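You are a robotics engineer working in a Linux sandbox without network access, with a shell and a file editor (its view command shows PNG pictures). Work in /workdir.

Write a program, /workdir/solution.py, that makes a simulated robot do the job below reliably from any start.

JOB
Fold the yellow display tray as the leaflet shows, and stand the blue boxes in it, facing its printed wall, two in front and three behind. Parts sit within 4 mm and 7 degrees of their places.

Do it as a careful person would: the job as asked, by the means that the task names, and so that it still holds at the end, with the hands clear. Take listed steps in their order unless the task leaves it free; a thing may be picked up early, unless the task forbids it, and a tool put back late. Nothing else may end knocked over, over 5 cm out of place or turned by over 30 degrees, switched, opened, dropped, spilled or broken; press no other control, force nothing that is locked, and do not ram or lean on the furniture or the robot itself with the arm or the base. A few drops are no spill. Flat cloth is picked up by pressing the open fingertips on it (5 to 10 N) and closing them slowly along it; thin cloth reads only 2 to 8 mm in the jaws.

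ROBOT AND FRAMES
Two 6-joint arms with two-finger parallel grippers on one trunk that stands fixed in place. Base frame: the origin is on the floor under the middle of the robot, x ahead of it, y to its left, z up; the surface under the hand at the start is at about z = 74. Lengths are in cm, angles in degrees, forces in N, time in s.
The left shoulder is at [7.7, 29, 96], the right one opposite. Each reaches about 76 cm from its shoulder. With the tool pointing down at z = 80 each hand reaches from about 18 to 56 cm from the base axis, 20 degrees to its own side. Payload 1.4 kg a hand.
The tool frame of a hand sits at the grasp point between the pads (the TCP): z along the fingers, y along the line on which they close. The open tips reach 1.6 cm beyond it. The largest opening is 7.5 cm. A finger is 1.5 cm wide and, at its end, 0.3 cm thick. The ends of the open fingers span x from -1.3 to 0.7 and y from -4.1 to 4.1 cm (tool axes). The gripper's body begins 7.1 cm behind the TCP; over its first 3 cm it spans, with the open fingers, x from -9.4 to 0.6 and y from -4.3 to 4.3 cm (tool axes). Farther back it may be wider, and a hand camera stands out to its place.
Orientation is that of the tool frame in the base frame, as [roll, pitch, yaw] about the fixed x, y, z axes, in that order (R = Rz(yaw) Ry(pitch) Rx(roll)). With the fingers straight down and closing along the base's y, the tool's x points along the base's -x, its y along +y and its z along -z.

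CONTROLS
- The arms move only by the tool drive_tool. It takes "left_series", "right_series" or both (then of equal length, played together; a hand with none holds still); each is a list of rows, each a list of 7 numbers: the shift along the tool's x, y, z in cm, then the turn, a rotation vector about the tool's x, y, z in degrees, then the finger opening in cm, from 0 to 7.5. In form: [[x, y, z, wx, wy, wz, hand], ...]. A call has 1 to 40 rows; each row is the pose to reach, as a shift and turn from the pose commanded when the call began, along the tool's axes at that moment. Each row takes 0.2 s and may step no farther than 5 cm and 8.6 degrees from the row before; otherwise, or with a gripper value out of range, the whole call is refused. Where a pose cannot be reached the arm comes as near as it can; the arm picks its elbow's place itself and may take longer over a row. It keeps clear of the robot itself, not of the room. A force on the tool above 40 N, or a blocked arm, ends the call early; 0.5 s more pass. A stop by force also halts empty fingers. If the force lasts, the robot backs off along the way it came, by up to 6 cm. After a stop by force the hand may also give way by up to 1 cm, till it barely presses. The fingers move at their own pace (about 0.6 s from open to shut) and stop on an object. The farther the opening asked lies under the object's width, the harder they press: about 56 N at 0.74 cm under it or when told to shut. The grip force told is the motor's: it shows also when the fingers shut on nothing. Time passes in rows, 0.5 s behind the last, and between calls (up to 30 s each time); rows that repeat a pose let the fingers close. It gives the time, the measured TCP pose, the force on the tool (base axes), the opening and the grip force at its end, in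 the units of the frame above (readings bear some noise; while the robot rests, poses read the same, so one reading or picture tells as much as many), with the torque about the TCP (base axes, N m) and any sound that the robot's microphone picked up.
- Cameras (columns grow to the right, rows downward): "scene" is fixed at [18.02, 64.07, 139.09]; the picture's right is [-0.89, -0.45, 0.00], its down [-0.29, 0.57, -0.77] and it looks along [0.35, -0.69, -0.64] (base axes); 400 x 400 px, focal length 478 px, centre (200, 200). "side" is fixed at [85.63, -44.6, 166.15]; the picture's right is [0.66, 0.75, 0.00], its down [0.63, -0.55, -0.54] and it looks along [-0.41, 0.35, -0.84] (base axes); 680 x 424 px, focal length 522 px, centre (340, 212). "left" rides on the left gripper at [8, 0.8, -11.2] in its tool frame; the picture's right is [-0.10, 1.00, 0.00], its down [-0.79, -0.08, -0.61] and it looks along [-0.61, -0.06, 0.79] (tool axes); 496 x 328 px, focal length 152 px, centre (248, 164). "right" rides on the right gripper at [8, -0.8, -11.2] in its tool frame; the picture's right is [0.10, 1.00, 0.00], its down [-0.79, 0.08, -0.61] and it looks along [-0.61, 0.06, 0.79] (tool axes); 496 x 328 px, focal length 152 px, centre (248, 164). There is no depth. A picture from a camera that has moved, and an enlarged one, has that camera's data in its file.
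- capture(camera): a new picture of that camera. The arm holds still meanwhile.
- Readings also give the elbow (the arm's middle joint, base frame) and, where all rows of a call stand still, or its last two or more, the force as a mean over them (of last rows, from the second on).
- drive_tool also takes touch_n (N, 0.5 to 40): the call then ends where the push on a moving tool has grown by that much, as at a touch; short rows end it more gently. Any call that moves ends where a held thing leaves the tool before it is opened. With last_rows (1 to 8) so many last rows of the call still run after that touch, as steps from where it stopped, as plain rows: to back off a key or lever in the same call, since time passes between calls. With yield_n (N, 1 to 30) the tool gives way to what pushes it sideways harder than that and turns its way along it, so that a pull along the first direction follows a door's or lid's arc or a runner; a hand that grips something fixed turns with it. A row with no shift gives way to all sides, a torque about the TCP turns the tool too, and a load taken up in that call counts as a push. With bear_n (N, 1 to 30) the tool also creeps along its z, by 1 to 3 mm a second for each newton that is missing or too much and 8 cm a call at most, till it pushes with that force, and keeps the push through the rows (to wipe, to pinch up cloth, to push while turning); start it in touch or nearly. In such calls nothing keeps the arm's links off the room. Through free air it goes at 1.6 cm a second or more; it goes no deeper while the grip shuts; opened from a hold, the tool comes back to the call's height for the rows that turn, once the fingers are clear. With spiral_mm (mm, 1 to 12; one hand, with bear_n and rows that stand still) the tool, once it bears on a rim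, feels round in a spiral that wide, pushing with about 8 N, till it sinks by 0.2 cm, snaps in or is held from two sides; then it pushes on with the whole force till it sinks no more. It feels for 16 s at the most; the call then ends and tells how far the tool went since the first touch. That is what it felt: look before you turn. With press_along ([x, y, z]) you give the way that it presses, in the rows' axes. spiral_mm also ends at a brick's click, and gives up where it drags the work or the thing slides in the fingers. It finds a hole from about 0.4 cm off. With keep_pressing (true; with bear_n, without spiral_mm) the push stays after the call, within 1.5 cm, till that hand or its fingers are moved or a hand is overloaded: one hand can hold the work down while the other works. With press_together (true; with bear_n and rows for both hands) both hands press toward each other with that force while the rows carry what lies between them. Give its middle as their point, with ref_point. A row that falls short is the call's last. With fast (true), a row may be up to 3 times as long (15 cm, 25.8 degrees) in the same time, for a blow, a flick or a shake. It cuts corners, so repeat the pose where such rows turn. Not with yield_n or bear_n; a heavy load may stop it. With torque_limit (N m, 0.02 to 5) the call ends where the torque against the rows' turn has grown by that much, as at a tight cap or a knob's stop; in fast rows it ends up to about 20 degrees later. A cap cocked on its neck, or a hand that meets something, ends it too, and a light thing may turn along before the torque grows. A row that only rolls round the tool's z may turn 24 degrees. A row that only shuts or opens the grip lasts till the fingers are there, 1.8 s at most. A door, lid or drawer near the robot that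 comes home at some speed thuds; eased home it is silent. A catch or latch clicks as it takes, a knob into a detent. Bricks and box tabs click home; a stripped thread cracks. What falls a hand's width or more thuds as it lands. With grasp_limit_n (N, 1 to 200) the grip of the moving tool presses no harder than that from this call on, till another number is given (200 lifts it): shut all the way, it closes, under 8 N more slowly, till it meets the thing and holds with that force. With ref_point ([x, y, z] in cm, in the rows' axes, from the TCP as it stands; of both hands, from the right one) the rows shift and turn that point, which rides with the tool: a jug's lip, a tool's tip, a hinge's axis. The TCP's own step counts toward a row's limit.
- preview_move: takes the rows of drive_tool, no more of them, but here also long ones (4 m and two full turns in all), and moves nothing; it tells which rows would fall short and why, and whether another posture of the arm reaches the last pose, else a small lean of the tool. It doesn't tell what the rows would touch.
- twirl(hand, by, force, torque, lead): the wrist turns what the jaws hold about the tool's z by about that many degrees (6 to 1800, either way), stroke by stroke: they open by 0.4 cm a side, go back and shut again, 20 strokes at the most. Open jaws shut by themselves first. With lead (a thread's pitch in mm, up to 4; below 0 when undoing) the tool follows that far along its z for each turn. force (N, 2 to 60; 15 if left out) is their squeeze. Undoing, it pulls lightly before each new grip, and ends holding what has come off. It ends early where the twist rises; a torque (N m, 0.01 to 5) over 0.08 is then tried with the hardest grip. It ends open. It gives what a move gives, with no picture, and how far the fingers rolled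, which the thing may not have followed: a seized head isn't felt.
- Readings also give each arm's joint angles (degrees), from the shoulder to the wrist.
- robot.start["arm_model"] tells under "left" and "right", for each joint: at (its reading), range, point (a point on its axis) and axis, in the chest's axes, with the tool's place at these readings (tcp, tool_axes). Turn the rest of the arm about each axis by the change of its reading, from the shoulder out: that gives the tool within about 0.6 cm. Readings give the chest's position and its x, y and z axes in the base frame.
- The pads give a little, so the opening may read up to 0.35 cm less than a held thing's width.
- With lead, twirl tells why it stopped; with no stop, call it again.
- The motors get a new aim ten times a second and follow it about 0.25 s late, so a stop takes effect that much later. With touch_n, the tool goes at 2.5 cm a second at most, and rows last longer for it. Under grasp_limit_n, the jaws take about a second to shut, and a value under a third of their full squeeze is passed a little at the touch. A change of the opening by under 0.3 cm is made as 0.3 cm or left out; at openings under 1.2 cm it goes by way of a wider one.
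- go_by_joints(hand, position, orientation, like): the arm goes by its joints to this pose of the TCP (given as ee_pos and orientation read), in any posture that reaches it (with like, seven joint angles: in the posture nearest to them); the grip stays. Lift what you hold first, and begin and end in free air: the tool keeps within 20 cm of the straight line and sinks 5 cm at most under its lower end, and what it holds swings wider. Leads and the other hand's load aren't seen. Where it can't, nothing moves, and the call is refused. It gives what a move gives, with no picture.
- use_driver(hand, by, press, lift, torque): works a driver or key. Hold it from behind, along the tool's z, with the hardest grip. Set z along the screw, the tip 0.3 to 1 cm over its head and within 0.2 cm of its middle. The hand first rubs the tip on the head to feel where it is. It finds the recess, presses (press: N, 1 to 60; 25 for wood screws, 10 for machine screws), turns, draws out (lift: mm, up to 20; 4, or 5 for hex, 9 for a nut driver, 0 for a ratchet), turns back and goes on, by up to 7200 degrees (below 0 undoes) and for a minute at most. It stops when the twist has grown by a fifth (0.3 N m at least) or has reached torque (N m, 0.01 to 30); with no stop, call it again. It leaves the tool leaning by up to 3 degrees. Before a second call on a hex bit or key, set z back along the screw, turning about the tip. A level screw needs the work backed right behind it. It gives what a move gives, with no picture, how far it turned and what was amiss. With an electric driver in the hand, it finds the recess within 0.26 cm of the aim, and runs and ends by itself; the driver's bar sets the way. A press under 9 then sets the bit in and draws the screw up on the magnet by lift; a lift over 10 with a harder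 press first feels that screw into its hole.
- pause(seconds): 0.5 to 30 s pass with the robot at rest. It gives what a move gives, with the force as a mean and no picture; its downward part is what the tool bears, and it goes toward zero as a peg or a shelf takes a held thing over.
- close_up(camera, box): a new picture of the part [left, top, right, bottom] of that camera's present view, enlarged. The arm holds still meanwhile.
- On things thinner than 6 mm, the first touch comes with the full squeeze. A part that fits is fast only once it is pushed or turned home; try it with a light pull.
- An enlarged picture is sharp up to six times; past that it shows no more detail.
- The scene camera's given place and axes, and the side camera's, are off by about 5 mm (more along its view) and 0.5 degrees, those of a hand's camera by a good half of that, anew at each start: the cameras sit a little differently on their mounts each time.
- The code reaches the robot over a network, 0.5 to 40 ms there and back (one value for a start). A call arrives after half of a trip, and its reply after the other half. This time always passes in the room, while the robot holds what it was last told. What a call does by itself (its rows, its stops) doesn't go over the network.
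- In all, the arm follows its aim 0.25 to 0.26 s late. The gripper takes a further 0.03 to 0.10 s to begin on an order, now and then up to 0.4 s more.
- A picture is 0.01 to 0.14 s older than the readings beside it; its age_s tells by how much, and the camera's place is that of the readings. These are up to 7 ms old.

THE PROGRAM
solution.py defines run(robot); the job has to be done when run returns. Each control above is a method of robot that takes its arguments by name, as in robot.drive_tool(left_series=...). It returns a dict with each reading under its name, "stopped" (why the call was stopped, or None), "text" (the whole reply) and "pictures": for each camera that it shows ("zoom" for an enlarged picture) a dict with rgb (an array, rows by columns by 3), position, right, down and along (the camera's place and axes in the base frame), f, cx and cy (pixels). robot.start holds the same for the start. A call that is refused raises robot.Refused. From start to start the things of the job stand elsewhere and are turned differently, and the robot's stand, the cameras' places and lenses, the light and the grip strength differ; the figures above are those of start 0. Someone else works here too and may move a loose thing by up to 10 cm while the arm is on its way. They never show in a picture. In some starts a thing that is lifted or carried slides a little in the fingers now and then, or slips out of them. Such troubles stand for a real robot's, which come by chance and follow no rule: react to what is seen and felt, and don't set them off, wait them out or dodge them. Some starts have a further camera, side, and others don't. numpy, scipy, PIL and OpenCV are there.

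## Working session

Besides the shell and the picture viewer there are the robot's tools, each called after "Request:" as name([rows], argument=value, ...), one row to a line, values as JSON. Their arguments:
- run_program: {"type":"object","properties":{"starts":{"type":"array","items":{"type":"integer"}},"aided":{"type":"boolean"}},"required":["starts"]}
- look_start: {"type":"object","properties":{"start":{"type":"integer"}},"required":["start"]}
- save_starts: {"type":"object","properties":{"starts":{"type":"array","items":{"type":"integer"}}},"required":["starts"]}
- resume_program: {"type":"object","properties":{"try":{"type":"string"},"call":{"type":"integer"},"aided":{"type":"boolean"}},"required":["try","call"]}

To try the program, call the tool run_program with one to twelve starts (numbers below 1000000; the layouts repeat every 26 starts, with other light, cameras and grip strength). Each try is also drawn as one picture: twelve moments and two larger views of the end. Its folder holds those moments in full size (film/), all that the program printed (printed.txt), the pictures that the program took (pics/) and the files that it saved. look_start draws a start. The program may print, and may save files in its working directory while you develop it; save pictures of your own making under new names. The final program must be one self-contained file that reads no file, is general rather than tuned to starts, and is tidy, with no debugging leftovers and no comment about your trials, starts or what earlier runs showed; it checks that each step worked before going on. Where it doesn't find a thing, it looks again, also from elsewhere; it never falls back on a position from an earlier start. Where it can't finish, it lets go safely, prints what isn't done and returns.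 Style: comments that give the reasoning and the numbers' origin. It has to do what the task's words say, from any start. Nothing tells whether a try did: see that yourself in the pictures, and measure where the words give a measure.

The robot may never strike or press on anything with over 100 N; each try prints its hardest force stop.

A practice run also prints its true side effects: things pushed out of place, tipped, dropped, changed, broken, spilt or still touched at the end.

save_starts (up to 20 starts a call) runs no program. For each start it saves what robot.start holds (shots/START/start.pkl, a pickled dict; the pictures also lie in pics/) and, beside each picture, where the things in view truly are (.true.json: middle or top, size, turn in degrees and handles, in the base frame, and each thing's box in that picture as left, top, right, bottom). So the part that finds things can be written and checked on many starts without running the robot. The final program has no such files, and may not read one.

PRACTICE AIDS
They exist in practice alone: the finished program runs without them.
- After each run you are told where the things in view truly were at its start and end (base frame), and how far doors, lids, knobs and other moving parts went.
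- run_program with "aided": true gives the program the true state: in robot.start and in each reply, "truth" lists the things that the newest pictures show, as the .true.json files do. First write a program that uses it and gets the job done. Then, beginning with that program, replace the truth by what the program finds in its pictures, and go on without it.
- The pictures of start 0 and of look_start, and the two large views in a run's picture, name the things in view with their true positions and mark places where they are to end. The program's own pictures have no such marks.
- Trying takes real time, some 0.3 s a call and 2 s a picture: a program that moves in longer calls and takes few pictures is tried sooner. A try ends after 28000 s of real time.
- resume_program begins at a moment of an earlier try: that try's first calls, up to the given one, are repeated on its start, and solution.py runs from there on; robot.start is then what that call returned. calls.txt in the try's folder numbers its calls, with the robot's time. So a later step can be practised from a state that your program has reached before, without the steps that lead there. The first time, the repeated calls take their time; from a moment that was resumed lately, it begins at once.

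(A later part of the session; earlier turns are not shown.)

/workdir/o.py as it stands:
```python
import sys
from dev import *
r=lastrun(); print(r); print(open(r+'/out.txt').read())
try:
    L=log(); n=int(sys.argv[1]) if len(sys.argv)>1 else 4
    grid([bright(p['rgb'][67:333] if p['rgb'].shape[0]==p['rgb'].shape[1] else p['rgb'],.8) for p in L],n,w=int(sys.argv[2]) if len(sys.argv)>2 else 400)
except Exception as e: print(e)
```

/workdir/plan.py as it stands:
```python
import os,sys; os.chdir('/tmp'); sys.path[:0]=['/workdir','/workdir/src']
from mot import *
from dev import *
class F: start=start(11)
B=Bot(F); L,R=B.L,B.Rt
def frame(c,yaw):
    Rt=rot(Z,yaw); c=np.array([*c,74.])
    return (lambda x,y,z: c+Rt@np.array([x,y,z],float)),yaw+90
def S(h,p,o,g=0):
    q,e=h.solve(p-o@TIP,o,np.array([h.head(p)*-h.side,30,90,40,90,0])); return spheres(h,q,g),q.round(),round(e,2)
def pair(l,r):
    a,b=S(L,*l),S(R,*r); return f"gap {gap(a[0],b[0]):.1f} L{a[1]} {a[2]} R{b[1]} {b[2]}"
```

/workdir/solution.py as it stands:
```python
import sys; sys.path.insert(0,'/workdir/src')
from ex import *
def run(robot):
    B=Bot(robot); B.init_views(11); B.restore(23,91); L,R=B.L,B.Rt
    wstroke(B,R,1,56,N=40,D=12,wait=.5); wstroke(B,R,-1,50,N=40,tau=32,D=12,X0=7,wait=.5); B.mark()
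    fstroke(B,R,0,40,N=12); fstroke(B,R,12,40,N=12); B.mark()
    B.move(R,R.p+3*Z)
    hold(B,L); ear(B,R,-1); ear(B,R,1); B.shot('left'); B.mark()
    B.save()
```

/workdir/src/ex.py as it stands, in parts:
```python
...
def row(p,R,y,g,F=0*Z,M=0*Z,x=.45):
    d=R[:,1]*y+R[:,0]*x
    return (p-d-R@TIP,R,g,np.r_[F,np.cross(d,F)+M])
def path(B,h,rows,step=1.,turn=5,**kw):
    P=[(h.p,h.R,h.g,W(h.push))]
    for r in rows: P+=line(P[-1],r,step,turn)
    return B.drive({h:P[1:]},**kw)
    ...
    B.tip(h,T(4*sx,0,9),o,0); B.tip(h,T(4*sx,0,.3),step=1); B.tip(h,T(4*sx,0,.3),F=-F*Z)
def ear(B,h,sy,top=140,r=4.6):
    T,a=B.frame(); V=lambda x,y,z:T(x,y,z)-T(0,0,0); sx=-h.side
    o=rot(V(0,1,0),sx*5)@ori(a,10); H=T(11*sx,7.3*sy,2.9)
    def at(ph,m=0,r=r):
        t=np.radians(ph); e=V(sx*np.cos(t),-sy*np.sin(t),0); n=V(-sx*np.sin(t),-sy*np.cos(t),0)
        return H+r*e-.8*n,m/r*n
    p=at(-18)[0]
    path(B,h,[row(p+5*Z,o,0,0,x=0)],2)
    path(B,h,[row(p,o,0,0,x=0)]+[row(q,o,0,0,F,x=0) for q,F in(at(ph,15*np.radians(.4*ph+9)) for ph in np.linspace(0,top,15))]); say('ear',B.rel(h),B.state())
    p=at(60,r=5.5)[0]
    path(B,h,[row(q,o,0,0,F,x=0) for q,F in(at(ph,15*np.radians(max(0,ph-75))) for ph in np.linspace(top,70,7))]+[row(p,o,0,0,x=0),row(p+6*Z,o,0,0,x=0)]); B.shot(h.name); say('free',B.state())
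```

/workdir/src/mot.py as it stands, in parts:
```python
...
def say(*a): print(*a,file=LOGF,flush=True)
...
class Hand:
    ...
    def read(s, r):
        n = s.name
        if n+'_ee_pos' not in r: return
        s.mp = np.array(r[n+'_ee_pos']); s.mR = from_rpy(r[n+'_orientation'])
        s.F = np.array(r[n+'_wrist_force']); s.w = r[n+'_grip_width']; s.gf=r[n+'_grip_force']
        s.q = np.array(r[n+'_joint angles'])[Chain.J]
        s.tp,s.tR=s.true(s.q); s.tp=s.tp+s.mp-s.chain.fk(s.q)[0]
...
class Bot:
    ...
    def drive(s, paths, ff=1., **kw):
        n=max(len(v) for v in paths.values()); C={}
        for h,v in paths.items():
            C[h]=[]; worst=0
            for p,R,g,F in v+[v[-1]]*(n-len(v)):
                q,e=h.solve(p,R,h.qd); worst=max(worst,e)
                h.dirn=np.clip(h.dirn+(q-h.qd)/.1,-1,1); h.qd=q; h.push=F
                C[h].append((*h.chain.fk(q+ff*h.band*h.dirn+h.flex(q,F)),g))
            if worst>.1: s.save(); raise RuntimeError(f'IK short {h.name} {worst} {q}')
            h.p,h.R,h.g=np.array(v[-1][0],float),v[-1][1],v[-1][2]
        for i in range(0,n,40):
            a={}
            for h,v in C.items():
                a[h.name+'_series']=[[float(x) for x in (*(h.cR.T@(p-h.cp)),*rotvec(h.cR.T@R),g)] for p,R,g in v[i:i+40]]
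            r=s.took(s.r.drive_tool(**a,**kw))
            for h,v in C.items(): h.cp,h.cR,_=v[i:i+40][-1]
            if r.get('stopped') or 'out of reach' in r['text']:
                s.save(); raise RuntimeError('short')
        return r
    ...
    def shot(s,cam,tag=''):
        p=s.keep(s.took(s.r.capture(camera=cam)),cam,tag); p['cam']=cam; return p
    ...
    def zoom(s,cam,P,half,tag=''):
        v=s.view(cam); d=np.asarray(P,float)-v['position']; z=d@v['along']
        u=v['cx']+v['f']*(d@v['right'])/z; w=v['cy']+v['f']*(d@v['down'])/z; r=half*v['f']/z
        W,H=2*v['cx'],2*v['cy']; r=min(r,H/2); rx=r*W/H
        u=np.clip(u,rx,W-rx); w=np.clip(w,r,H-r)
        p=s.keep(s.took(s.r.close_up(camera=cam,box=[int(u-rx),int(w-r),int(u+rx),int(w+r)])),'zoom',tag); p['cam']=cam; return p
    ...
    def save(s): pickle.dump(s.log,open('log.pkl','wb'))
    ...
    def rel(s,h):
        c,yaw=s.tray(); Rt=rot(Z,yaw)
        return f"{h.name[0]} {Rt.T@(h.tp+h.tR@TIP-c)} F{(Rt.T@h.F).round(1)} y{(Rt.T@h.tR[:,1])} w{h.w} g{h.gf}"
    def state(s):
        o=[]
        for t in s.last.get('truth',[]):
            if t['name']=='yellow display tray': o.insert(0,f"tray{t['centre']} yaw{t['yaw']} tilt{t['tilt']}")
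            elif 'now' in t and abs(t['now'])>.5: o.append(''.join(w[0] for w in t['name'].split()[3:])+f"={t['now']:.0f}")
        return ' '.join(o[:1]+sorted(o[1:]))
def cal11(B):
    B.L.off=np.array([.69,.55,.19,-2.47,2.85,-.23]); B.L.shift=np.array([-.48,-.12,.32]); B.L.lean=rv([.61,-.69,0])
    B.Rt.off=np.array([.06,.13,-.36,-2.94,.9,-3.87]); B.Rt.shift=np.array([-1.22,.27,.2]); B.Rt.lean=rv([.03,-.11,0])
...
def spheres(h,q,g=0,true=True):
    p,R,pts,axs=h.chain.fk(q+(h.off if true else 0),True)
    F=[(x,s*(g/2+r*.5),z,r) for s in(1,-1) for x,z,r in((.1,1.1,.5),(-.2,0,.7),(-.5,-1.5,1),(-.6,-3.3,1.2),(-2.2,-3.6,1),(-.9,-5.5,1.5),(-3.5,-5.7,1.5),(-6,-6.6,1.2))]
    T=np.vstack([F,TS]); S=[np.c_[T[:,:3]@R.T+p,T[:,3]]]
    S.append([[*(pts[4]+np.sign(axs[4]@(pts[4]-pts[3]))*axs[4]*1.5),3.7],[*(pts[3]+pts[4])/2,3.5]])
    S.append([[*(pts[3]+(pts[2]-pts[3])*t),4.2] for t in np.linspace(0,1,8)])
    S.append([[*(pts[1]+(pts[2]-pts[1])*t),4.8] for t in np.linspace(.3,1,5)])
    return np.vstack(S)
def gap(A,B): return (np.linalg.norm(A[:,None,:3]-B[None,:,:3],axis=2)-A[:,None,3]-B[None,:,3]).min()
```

View /workdir/pics/m.png

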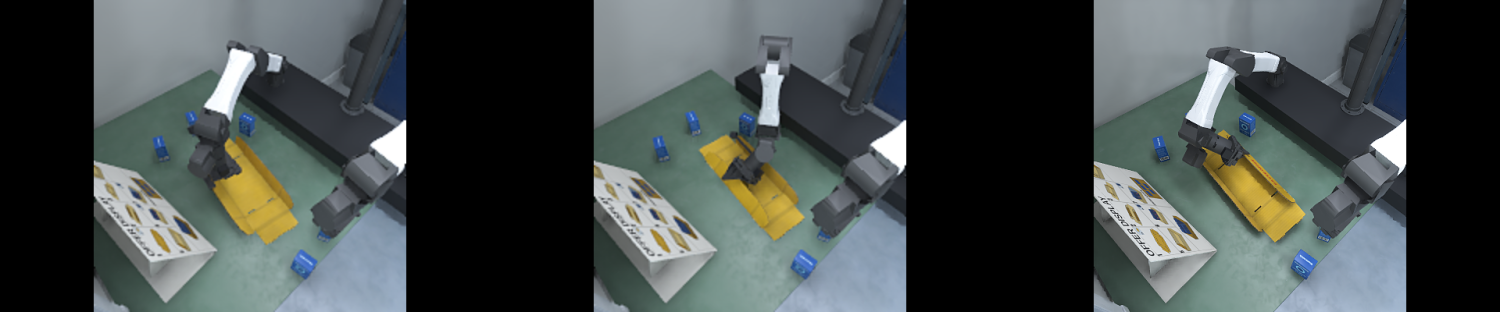

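```bash
cd /workdir; tail -3 runs/024_start11/calls.txt | cut -c1-400; cat > /tmp/a.py <<'E'
import sys; sys.path.insert(0,'/workdir')
from plan import *
cal11(B)
for c,yaw,X0,tau in(((41.5,-7.4),-96,7,32),((39,-4),-99,6,25)):
  T,a=frame(c,yaw); V=lambda x,y,z:T(x,y,z)-T(0,0,0)
  for rho in(20,30,40,50):
    o=rot(V(-1,0,0),rho)@ori(a+90)@rot(Y,-tau)
    A,q,e=S(R,T(X0,-6.6,.25),o); z=A[:,2]-A[:,3]-74; k=16+z[16:].argmin()
    print(rho,o[:,2],q,e,k,z[k],A[k])
E
python3 /tmp/a.py; python3 -c "
from PIL import Image
i=Image.open('/workdir/runs/024_start11/film.png'); i.crop((0,600,1280,1000)).save('/workdir/pics/m.png')"
```

```text
101 270.7 s drive_tool
102 273.2 s drive_tool
103 278.3 s drive_tool
20 [-0.23  0.56 -0.8 ] [ 15.  40. 109.  40.  52. -61.] 0.0 36 4.597508176622981 [ 36.33 -28.11  80.6    2.  ]
30 [-0.37  0.57 -0.73] [ 14.  49.  96.  55.  49. -64.] 0.0 36 4.084708274629904 [ 37.42 -28.23  80.08   2.  ]
40 [-0.49  0.58 -0.65] [ 13.  59.  82.  70.  47. -67.] 0.0 25 3.3327016980577326 [ 43.04 -19.32  79.23   1.9 ]
50 [-0.59  0.59 -0.55] [ 12.  70.  66.  87.  44. -70.] 0.0 25 1.8422864384413487 [ 43.8  -19.4   77.74   1.9 ]
20 [-0.24  0.47 -0.85] [ 27.  39. 110.  35.  57. -46.] 0.0 36 6.15462666757935 [ 33.64 -22.51  82.15   2.  ]
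30 [-0.38  0.49 -0.78] [ 24.  47.  99.  48.  52. -50.] 0.0 25 5.090149012792494 [ 39.5  -13.67  80.99   1.9 ]
40 [-0.51  0.51 -0.69] [ 22.  56.  86.  63.  48. -54.] 0.0 25 3.707599374838594 [ 40.57 -13.84  79.61   1.9 ]
50 [-0.62  0.53 -0.58] [ 20.  67.  72.  79.  44. -59.] 0.0 25 2.15711107888842 [ 41.39 -13.97  78.06   1.9 ]
```

View /workdir/pics/m.png

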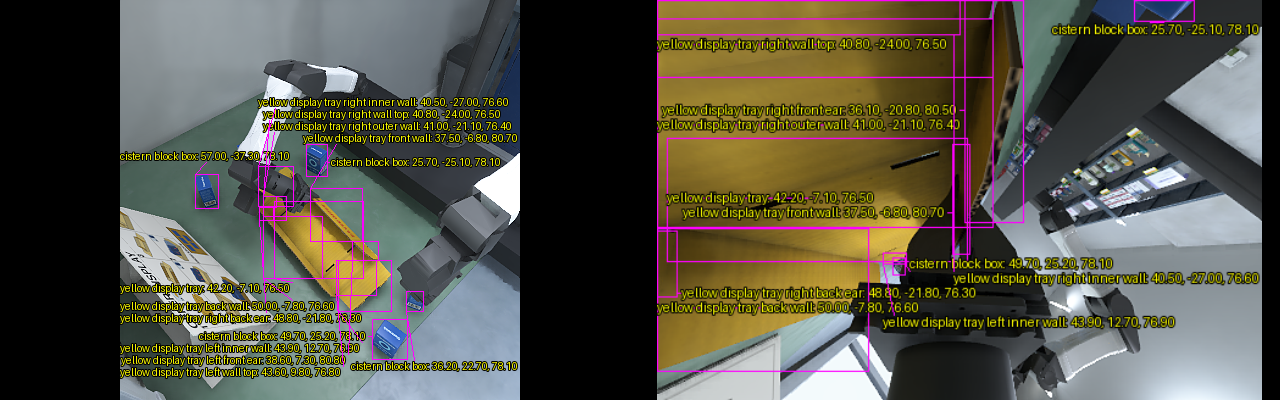

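```bash
cd /workdir
sed -i '/wstroke/d' solution.py
```

```text
(no output)
```

Request:
resume_program(try="023_start11", call=91, aided=true)

```text
start 11: the program ran to its end; ended at 312 s after 25 calls; force stops 0; side effects: offer tray is still touched; picture: runs/025_start11/film.png
truly, at the start (base frame, cm): yellow display tray middle [47.2, -6.9, 74.1], turned -91.0 degrees; cistern block box middle [40.4, 20.1, 78.1], turned -107.0 degrees; cistern block box middle [49.7, 25.2, 78.1], turned -81.0 degrees; cistern block box middle [28.3, -24.8, 78.1], turned -69.0 degrees; cistern block box middle [41.0, -40.0, 78.1], turned -106.0 degrees; cistern block box middle [57.0, -37.3, 78.1], turned -111.0 degrees; yellow display tray left front ear middle [38.1, 7.4, 74.1], turned to 0.0 degrees (shut 90.0, open 0.0); yellow display tray left outer wall middle [47.6, 7.1, 74.1], turned to 0.0 degrees (shut 90.0, open 0.0); yellow display tray left wall top middle [47.6, 10.1, 74.1], turned to 0.0 degrees (shut 90.0, open 0.0); yellow display tray front wall middle [37.7, -6.7, 74.1], turned to 0.0 degrees (shut 90.0, open 0.0); yellow display tray left inner wall middle [47.7, 13.0, 74.1], turned to 0.0 degrees (shut 90.0, open 0.0); yellow display tray left back ear middle [57.0, 6.9, 74.1], turned to 0.0 degrees (shut 90.0, open 0.0); yellow display tray back wall middle [56.8, -7.1, 74.1], turned to 0.0 degrees (shut 90.0, open 0.0); yellow display tray right front ear middle [37.5, -20.8, 74.1], turned to 0.0 degrees (shut 90.0, open 0.0); yellow display tray right outer wall middle [46.9, -20.9, 74.1], turned to 0.0 degrees (shut 90.0, open 0.0); yellow display tray right wall top middle [46.8, -23.9, 74.1], turned to 0.0 degrees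 (shut 90.0, open 0.0)
truly, at the end (base frame, cm): yellow display tray middle [42.2, -5.2, 74.1], turned -98.0 degrees; cistern block box middle [36.2, 22.7, 78.1], turned -155.0 degrees; cistern block box middle [49.7, 25.2, 78.1], turned -81.0 degrees; cistern block box middle [25.7, -25.1, 78.1], turned -78.0 degrees; cistern block box middle [41.0, -40.0, 78.1], turned -106.0 degrees; cistern block box middle [57.0, -37.3, 78.1], turned -111.0 degrees; yellow display tray front wall middle [34.8, -4.2, 76.7], turned to 76.0 degrees (shut 90.0, open 0.0); yellow display tray left outer wall middle [44.1, 8.6, 74.2], turned to 0.7 degrees (shut 90.0, open 0.0); yellow display tray back wall middle [50.6, -6.3, 76.4], turned to 56.0 degrees (shut 90.0, open 0.0); yellow display tray right back ear middle [48.7, -20.3, 76.2], turned to -1.3 degrees (shut 90.0, open 0.0); yellow display tray right outer wall middle [40.4, -19.1, 74.2], turned to 0.0 degrees (shut 90.0, open 0.0); yellow display tray right wall top middle [40.0, -22.1, 74.2], turned to 0.2 degrees (shut 90.0, open 0.0); yellow display tray right inner wall middle [39.6, -24.9, 75.0], turned to 18.6 degrees (shut 90.0, open 0.0); yellow display tray left front ear middle [36.6, 9.7, 76.6], turned to -0.6 degrees (shut 90.0, open 0.0); yellow display tray left wall top middle [44.5, 11.6, 74.2], turned to 0.0 degrees (shut 90.0, open 0.0); yellow display tray right front ear middle [33.0, -18.2, 76.6], turned to 0.9 degrees (shut 90.0, open 0.0)
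truly, parts that move: yellow display tray left front ear turns from 90 (shut) to 0 (open) degrees: 0 at the start, -0.6 to 0 on the way, -0.6 at the end; yellow display tray left outer wall turns from 90 (shut) to 0 (open) degrees: 0 at the start, 0 to 1 on the way, 0.7 at the end; yellow display tray left wall top turns from 90 (shut) to 0 (open) degrees: 0 at the start, 0 to 0 on the way, 0 at the end; yellow display tray front wall turns from 90 (shut) to 0 (open) degrees: 0 at the start, 0 to 114.8 on the way, 76 at the end; yellow display tray left inner wall turns from 90 (shut) to 0 (open) degrees: 0 at the start, 0 to 0.1 on the way, 0.1 at the end; yellow display tray left back ear turns from 90 (shut) to 0 (open) degrees: 0 at the start, 0 to 0.2 on the way, 0.2 at the end; yellow display tray back wall turns from 90 (shut) to 0 (open) degrees: 0 at the start, 0 to 71.3 on the way, 56 at the end; yellow display tray right front ear turns from 90 (shut) to 0 (open) degrees: 0 at the start, -1.1 to 1.4 on the way, 0.9 at the end
```

```bash
cd /workdir; python3 o.py 3 400
```

```text
/workdir/runs/025_start11
shut r [19.16 -0.77  0.08] F[ 5.5 -1.3 19.3] y[-1.    0.    0.04] w6.4 g7.1 tray[41.9, -8.0, 74.2] yaw-97.0 tilt0 bw=71 fw=75 rfe=-1 rwt=1
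rolled r [18.78 -0.8   1.91] F[ 7.8 -4.9 18.2] y[-0.77  0.01 -0.64] w5.11 g11.7 tray[42.0, -7.6, 74.1] yaw-97.0 tilt0 bw=65 fw=75 rfe=-1 riw=38 rwt=7
free tray[42.1, -5.7, 74.2] yaw-97.0 tilt0 fw=75 rfe=-1 riw=12 row=-1
shut r [19.2  -0.8   0.07] F[ 5.2 -1.  19.8] y[-1.    0.01  0.04] w6.1 g13.8 tray[42.1, -5.9, 74.2] yaw-97.0 tilt0 bw=64 fw=75 rfe=-1 riw=12
rolled r [18.67 -0.85  1.84] F[ 5.8 -2.7 18.7] y[-0.78  0.01 -0.63] w4.96 g8.7 tray[42.2, -5.6, 74.2] yaw-97.0 tilt0 bw=64 fw=75 rfe=-1 riw=52 rwt=5
free tray[42.2, -5.3, 74.2] yaw-97.0 tilt0 bw=64 fw=75 rfe=-1 riw=19
MARK 103
ear r [ 8.81 -7.06  2.91] F[1.5 0.7 3.8] y[-1.   -0.    0.05] w0.0 g39.2 tray[42.3, -5.3, 74.1] yaw-97.0 tilt0 bw=64 fw=115 low=1 rfe=1 riw=19
free tray[42.3, -5.3, 74.1] yaw-97.0 tilt0 bw=64 fw=76 lfe=-1 low=1 rfe=1 riw=19
ear r [6.18 6.58 4.  ] F[ 2.4 -3.8  0.7] y[-0.99 -0.02  0.15] w0.0 g39.6 tray[42.2, -5.2, 74.1] yaw-98.0 tilt0 bw=56 fw=76 lfe=-1 low=1 rbe=-1 riw=19
free tray[42.2, -5.2, 74.1] yaw-98.0 tilt0 bw=56 fw=76 lfe=-1 low=1 rbe=-1 rfe=1 riw=19
MARK 116
```

View /workdir/pics/m.png

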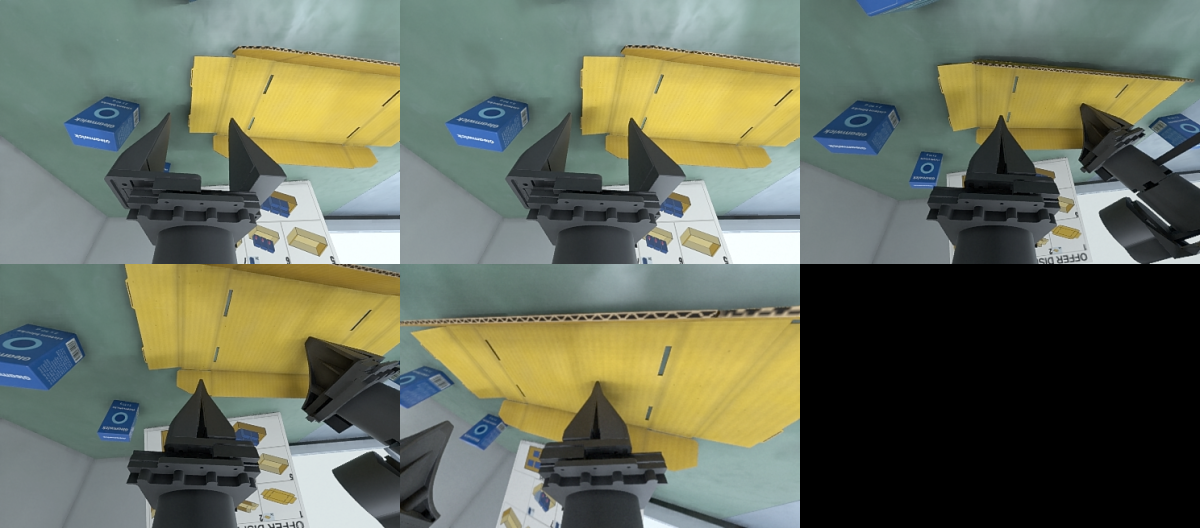

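```bash
cd /workdir
python3 - <<'E'
s=open('/workdir/src/ex.py').read()
i=s.index('def ear(')
s=s[:i]+'''def ear(B,h,sy,top=140,r=4.8,z=1.5):
    T,a=B.frame(); V=lambda x,y,z:T(x,y,z)-T(0,0,0); sx=-h.side
    o=rot(V(0,1,0),sx*10)@ori(a,20 if sy<0 else -5); H=T(11*sx,7.3*sy,z)
    def at(ph,m=0,r=r):
        t=np.radians(ph); e=V(sx*np.cos(t),-sy*np.sin(t),.25*max(0,np.sin(t))); n=V(-sx*np.sin(t),-sy*np.cos(t),0)
        return H+r*e-.6*n,m/r*n
    p=at(-25)[0]
    path(B,h,[row(p+6*Z,o,0,0,x=0)],2)
    path(B,h,[row(p,o,0,0,x=0)]); B.zoom(h.name,H,6)
    for A in ((0,),(15,),(30,),(45,60),(75,90),(105,120,130,top)):
        path(B,h,[row(q,o,0,0,F,x=0) for q,F in(at(ph,8*np.radians(.4*ph+9)) for ph in A)]); say('ear',A[-1],B.rel(h),B.state())
        if A[-1] in(30,top): B.zoom(h.name,H,6)
    p=at(60,r=5.5)[0]
    path(B,h,[row(q,o,0,0,F,x=0) for q,F in(at(ph,8*np.radians(max(0,ph-75))) for ph in np.linspace(top,70,7))]+[row(p,o,0,0,x=0),row(p+6*Z,o,0,0,x=0)]); B.shot(h.name); say('free',B.state())
'''
open('/workdir/src/ex.py','w').write(s)
E
sed -i '/fstroke/d; s/hold(B,L); /hold(B,L); B.mark(); /; s/B.shot(.left.); //' solution.py
```

```text
(no output)
```

Request:
resume_program(try="023_start11", call=91, aided=true)

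```text
start 11: the program crashed; ended at 254 s after 4 calls; force stops 0; side effects: none; picture: runs/026_start11/film.png
truly, at the start (base frame, cm): yellow display tray middle [47.2, -6.9, 74.1], turned -91.0 degrees; cistern block box middle [40.4, 20.1, 78.1], turned -107.0 degrees; cistern block box middle [49.7, 25.2, 78.1], turned -81.0 degrees; cistern block box middle [28.3, -24.8, 78.1], turned -69.0 degrees; cistern block box middle [41.0, -40.0, 78.1], turned -106.0 degrees; cistern block box middle [57.0, -37.3, 78.1], turned -111.0 degrees; yellow display tray left front ear middle [38.1, 7.4, 74.1], turned to 0.0 degrees (shut 90.0, open 0.0); yellow display tray left outer wall middle [47.6, 7.1, 74.1], turned to 0.0 degrees (shut 90.0, open 0.0); yellow display tray left wall top middle [47.6, 10.1, 74.1], turned to 0.0 degrees (shut 90.0, open 0.0); yellow display tray front wall middle [37.7, -6.7, 74.1], turned to 0.0 degrees (shut 90.0, open 0.0); yellow display tray left inner wall middle [47.7, 13.0, 74.1], turned to 0.0 degrees (shut 90.0, open 0.0); yellow display tray left back ear middle [57.0, 6.9, 74.1], turned to 0.0 degrees (shut 90.0, open 0.0); yellow display tray back wall middle [56.8, -7.1, 74.1], turned to 0.0 degrees (shut 90.0, open 0.0); yellow display tray right front ear middle [37.5, -20.8, 74.1], turned to 0.0 degrees (shut 90.0, open 0.0); yellow display tray right outer wall middle [46.9, -20.9, 74.1], turned to 0.0 degrees (shut 90.0, open 0.0); yellow display tray right wall top middle [46.8, -23.9, 74.1], turned to 0.0 degrees (shut 90.0, open 0.0)
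truly, at the end (base frame, cm): yellow display tray middle [41.9, -7.7, 74.1], turned -97.0 degrees; cistern block box middle [36.2, 22.7, 78.1], turned -155.0 degrees; cistern block box middle [49.7, 25.2, 78.1], turned -81.0 degrees; cistern block box middle [25.7, -25.1, 78.1], turned -78.0 degrees; cistern block box middle [41.0, -40.0, 78.1], turned -106.0 degrees; cistern block box middle [57.0, -37.3, 78.1], turned -111.0 degrees; yellow display tray back wall middle [49.6, -8.7, 76.7], turned to 71.3 degrees (shut 90.0, open 0.0); yellow display tray right back ear middle [47.8, -22.6, 76.6], turned to 0.3 degrees (shut 90.0, open 0.0); yellow display tray front wall middle [34.4, -6.8, 76.7], turned to 75.1 degrees (shut 90.0, open 0.0); yellow display tray right outer wall middle [40.2, -21.6, 74.2], turned to 0.0 degrees (shut 90.0, open 0.0); yellow display tray left back ear middle [51.3, 5.3, 76.6], turned to 0.2 degrees (shut 90.0, open 0.0); yellow display tray left outer wall middle [43.7, 6.2, 74.2], turned to 0.1 degrees (shut 90.0, open 0.0); yellow display tray right wall top middle [39.8, -24.6, 74.2], turned to 0.8 degrees (shut 90.0, open 0.0); yellow display tray right inner wall middle [39.5, -27.5, 74.2], turned to 0.0 degrees (shut 90.0, open 0.0); yellow display tray left wall top middle [44.1, 9.2, 74.2], turned to -0.0 degrees (shut 90.0, open 0.0); yellow display tray left front ear middle [36.2, 7.2, 76.6], turned to -0.1 degrees (shut 90.0, open 0.0)
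truly, parts that move: yellow display tray left front ear turns from 90 (shut) to 0 (open) degrees: 0 at the start, -0.1 to 0 on the way, -0.1 at the end; yellow display tray left outer wall turns from 90 (shut) to 0 (open) degrees: 0 at the start, 0 to 0.1 on the way, 0.1 at the end; yellow display tray left wall top turns from 90 (shut) to 0 (open) degrees: 0 at the start, 0 to 0 on the way, -0 at the end; yellow display tray front wall turns from 90 (shut) to 0 (open) degrees: 0 at the start, 0 to 75.1 on the way, 75.1 at the end; yellow display tray left inner wall turns from 90 (shut) to 0 (open) degrees: 0 at the start, 0 to 0.1 on the way, 0.1 at the end; yellow display tray left back ear turns from 90 (shut) to 0 (open) degrees: 0 at the start, 0 to 0.2 on the way, 0.2 at the end; yellow display tray back wall turns from 90 (shut) to 0 (open) degrees: 0 at the start, 0 to 71.3 on the way, 71.3 at the end; yellow display tray right front ear turns from 90 (shut) to 0 (open) degrees: 0 at the start, -1.1 to 0 on the way, -1.1 at the end
Traceback (most recent call last):
  File "solution.py", line 6, in run
    hold(B,L); B.mark(); ear(B,R,-1); ear(B,R,1); B.mark()
    ~~~~^^^^^
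  File "/workdir/src/ex.py", line 61, in hold
    B.tip(h,T(4*sx,0,9),o,0); B.tip(h,T(4*sx,0,.3),step=1); B.tip(h,T(4*sx,0,.3),F=-F*Z)
                                                            ~~~~~^^^^^^^^^^^^^^^^^^^^^^^
  File "/workdir/src/mot.py", line 89, in tip
    return s.move(h,np.asarray(p)-R@TIP,R,g,**kw)
           ~~~~~~^^^^^^^^^^^^^^^^^^^^^^^^^^^^^^^^
  File "/workdir/src/mot.py", line 86, in move
    return s.drive({h:line((h.p,h.R,h.g,h.push),b,step)+[b]*hold},**kw)
           ~~~~~~~^^^^^^^^^^^^^^^^^^^^^^^^^^^^^^^^^^^^^^^^^^^^^^^^^^^^^
  File "/workdir/src/mot.py", line 79, in drive
    s.save(); raise RuntimeError('short')
              ^^^^^^^^^^^^^^^^^^^^^^^^^^^
RuntimeError: short
```

```bash
cd /workdir; python3 o.py 4 380
```

```text
/workdir/runs/026_start11
STOP stopped in row 9 (left hand): the arm was blocked (hand on the other arm); the commanded pose is now the measured one
TXT stops so far: 1
TXT stopped in row 9 (left hand): the arm was blocked (hand on the other arm); the commanded pose is now the measured one

max() iterable argument is empty
```

View /workdir/pics/m.png

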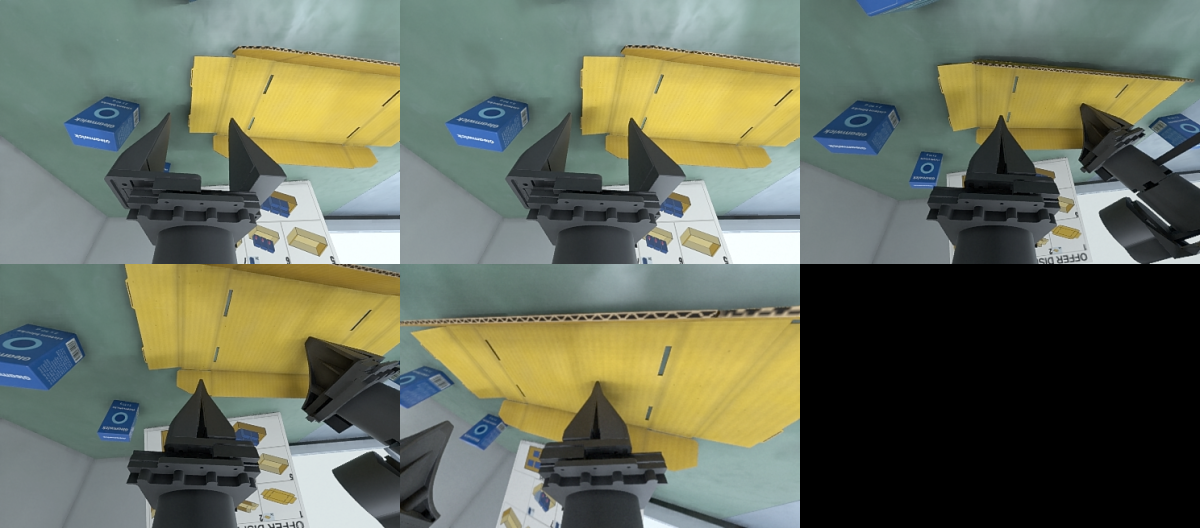

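```bash
cd /workdir; python3 - <<'E'
s=open('/workdir/src/mot.py').read()
s=s.replace("C={}\n","C={}; Q={h:[(h.qd,h.g)]*n for h in(s.L,s.Rt)}\n")
s=s.replace("C[h]=[]; worst=0","C[h]=[]; worst=0; Q[h]=[]")
s=s.replace("h.qd=q; h.push=F\n","h.qd=q; h.push=F; Q[h].append((q,g))\n")
s=s.replace("        for i in range(0,n,40):\n","        gp=[gap(spheres(s.L,*a),spheres(s.Rt,*b)) for a,b in zip(Q[s.L],Q[s.Rt])]\n        if min(gp)<1.5: say('GAP',np.round(gp,1))\n        if min(gp)<0: s.save(); raise RuntimeError('gap')\n        for i in range(0,n,40):\n")
open('/workdir/src/mot.py','w').write(s)
E
sed -i 's/B.move(R,R.p+3\*Z)/B.move(R,R.p+3*Z); B.move(R,R.p+[-6,-12,0],ori(-7,10))/' solution.py
```

```text
(no output)
```

Request:
resume_program(try="023_start11", call=91, aided=true)

```text
start 11: the program crashed; ended at 262 s after 7 calls; force stops 0; side effects: offer tray is still touched; cistern is still touched; picture: runs/027_start11/film.png
truly, at the start (base frame, cm): yellow display tray middle [47.2, -6.9, 74.1], turned -91.0 degrees; cistern block box middle [40.4, 20.1, 78.1], turned -107.0 degrees; cistern block box middle [49.7, 25.2, 78.1], turned -81.0 degrees; cistern block box middle [28.3, -24.8, 78.1], turned -69.0 degrees; cistern block box middle [41.0, -40.0, 78.1], turned -106.0 degrees; cistern block box middle [57.0, -37.3, 78.1], turned -111.0 degrees; yellow display tray left front ear middle [38.1, 7.4, 74.1], turned to 0.0 degrees (shut 90.0, open 0.0); yellow display tray left outer wall middle [47.6, 7.1, 74.1], turned to 0.0 degrees (shut 90.0, open 0.0); yellow display tray left wall top middle [47.6, 10.1, 74.1], turned to 0.0 degrees (shut 90.0, open 0.0); yellow display tray front wall middle [37.7, -6.7,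 74.1], turned to 0.0 degrees (shut 90.0, open 0.0); yellow display tray left inner wall middle [47.7, 13.0, 74.1], turned to 0.0 degrees (shut 90.0, open 0.0); yellow display tray left back ear middle [57.0, 6.9, 74.1], turned to 0.0 degrees (shut 90.0, open 0.0); yellow display tray back wall middle [56.8, -7.1, 74.1], turned to 0.0 degrees (shut 90.0, open 0.0); yellow display tray right front ear middle [37.5, -20.8, 74.1], turned to 0.0 degrees (shut 90.0, open 0.0); yellow display tray right outer wall middle [46.9, -20.9, 74.1], turned to 0.0 degrees (shut 90.0, open 0.0); yellow display tray right wall top middle [46.8, -23.9, 74.1], turned to 0.0 degrees (shut 90.0, open 0.0)
truly, at the end (base frame, cm): yellow display tray middle [41.9, -7.7, 74.1], turned -97.0 degrees; cistern block box middle [36.2, 22.7, 78.1], turned -155.0 degrees; cistern block box middle [49.7, 25.2, 78.1], turned -81.0 degrees; cistern block box middle [25.7, -25.1, 78.1], turned -78.0 degrees; cistern block box middle [41.0, -40.0, 78.1], turned -106.0 degrees; cistern block box middle [57.0, -37.3, 78.1], turned -111.0 degrees; yellow display tray right front ear middle [32.6, -20.7, 76.6], turned to -1.1 degrees (shut 90.0, open 0.0); yellow display tray front wall middle [34.4, -6.8, 76.7], turned to 75.1 degrees (shut 90.0, open 0.0); yellow display tray left outer wall middle [43.7, 6.2, 74.2], turned to 0.1 degrees (shut 90.0, open 0.0); yellow display tray back wall middle [49.6, -8.7, 76.7], turned to 71.2 degrees (shut 90.0, open 0.0); yellow display tray right outer wall middle [40.2, -21.6, 74.1], turned to 0.0 degrees (shut 90.0, open 0.0); yellow display tray right wall top middle [39.8, -24.6, 74.2], turned to 0.8 degrees (shut 90.0, open 0.0); yellow display tray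 left front ear middle [36.2, 7.2, 76.6], turned to -0.1 degrees (shut 90.0, open 0.0); yellow display tray right inner wall middle [39.5, -27.5, 74.2], turned to 0.0 degrees (shut 90.0, open 0.0); yellow display tray left back ear middle [51.3, 5.3, 76.6], turned to 0.2 degrees (shut 90.0, open 0.0); yellow display tray left wall top middle [44.1, 9.2, 74.2], turned to -0.0 degrees (shut 90.0, open 0.0)
truly, parts that move: yellow display tray left front ear turns from 90 (shut) to 0 (open) degrees: 0 at the start, -0.1 to 0 on the way, -0.1 at the end; yellow display tray left outer wall turns from 90 (shut) to 0 (open) degrees: 0 at the start, 0 to 0.1 on the way, 0.1 at the end; yellow display tray left wall top turns from 90 (shut) to 0 (open) degrees: 0 at the start, 0 to 0 on the way, -0 at the end; yellow display tray front wall turns from 90 (shut) to 0 (open) degrees: 0 at the start, 0 to 75.1 on the way, 75.1 at the end; yellow display tray left inner wall turns from 90 (shut) to 0 (open) degrees: 0 at the start, 0 to 0.1 on the way, 0.1 at the end; yellow display tray left back ear turns from 90 (shut) to 0 (open) degrees: 0 at the start, 0 to 0.2 on the way, 0.2 at the end; yellow display tray back wall turns from 90 (shut) to 0 (open) degrees: 0 at the start, 0 to 71.3 on the way, 71.2 at the end; yellow display tray right front ear turns from 90 (shut) to 0 (open) degrees: 0 at the start, -1.1 to 0 on the way, -1.1 at the end
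Traceback (most recent call last):
  File "solution.py", line 6, in run
    hold(B,L); B.mark(); ear(B,R,-1); ear(B,R,1); B.mark()
                         ~~~^^^^^^^^
  File "/workdir/src/ex.py", line 70, in ear
    path(B,h,[row(p,o,0,0,x=0)]); B.zoom(h.name,H,6)
    ~~~~^^^^^^^^^^^^^^^^^^^^^^^^
  File "/workdir/src/ex.py", line 35, in path
    return B.drive({h:P[1:]},**kw)
           ~~~~~~~^^^^^^^^^^^^^^^^
  File "/workdir/src/mot.py", line 82, in drive
    s.save(); raise RuntimeError('short')
              ^^^^^^^^^^^^^^^^^^^^^^^^^^^
RuntimeError: short
```

```bash
cd /workdir; python3 o.py 4 380
```

```text
/workdir/runs/027_start11
MARK 96
TXT right hand out of reach, approached as far as the arm can: row 6 (row 6: the arm would meet the robot's body; short by 1.1 cm and 0.0 degrees)

max() iterable argument is empty
```

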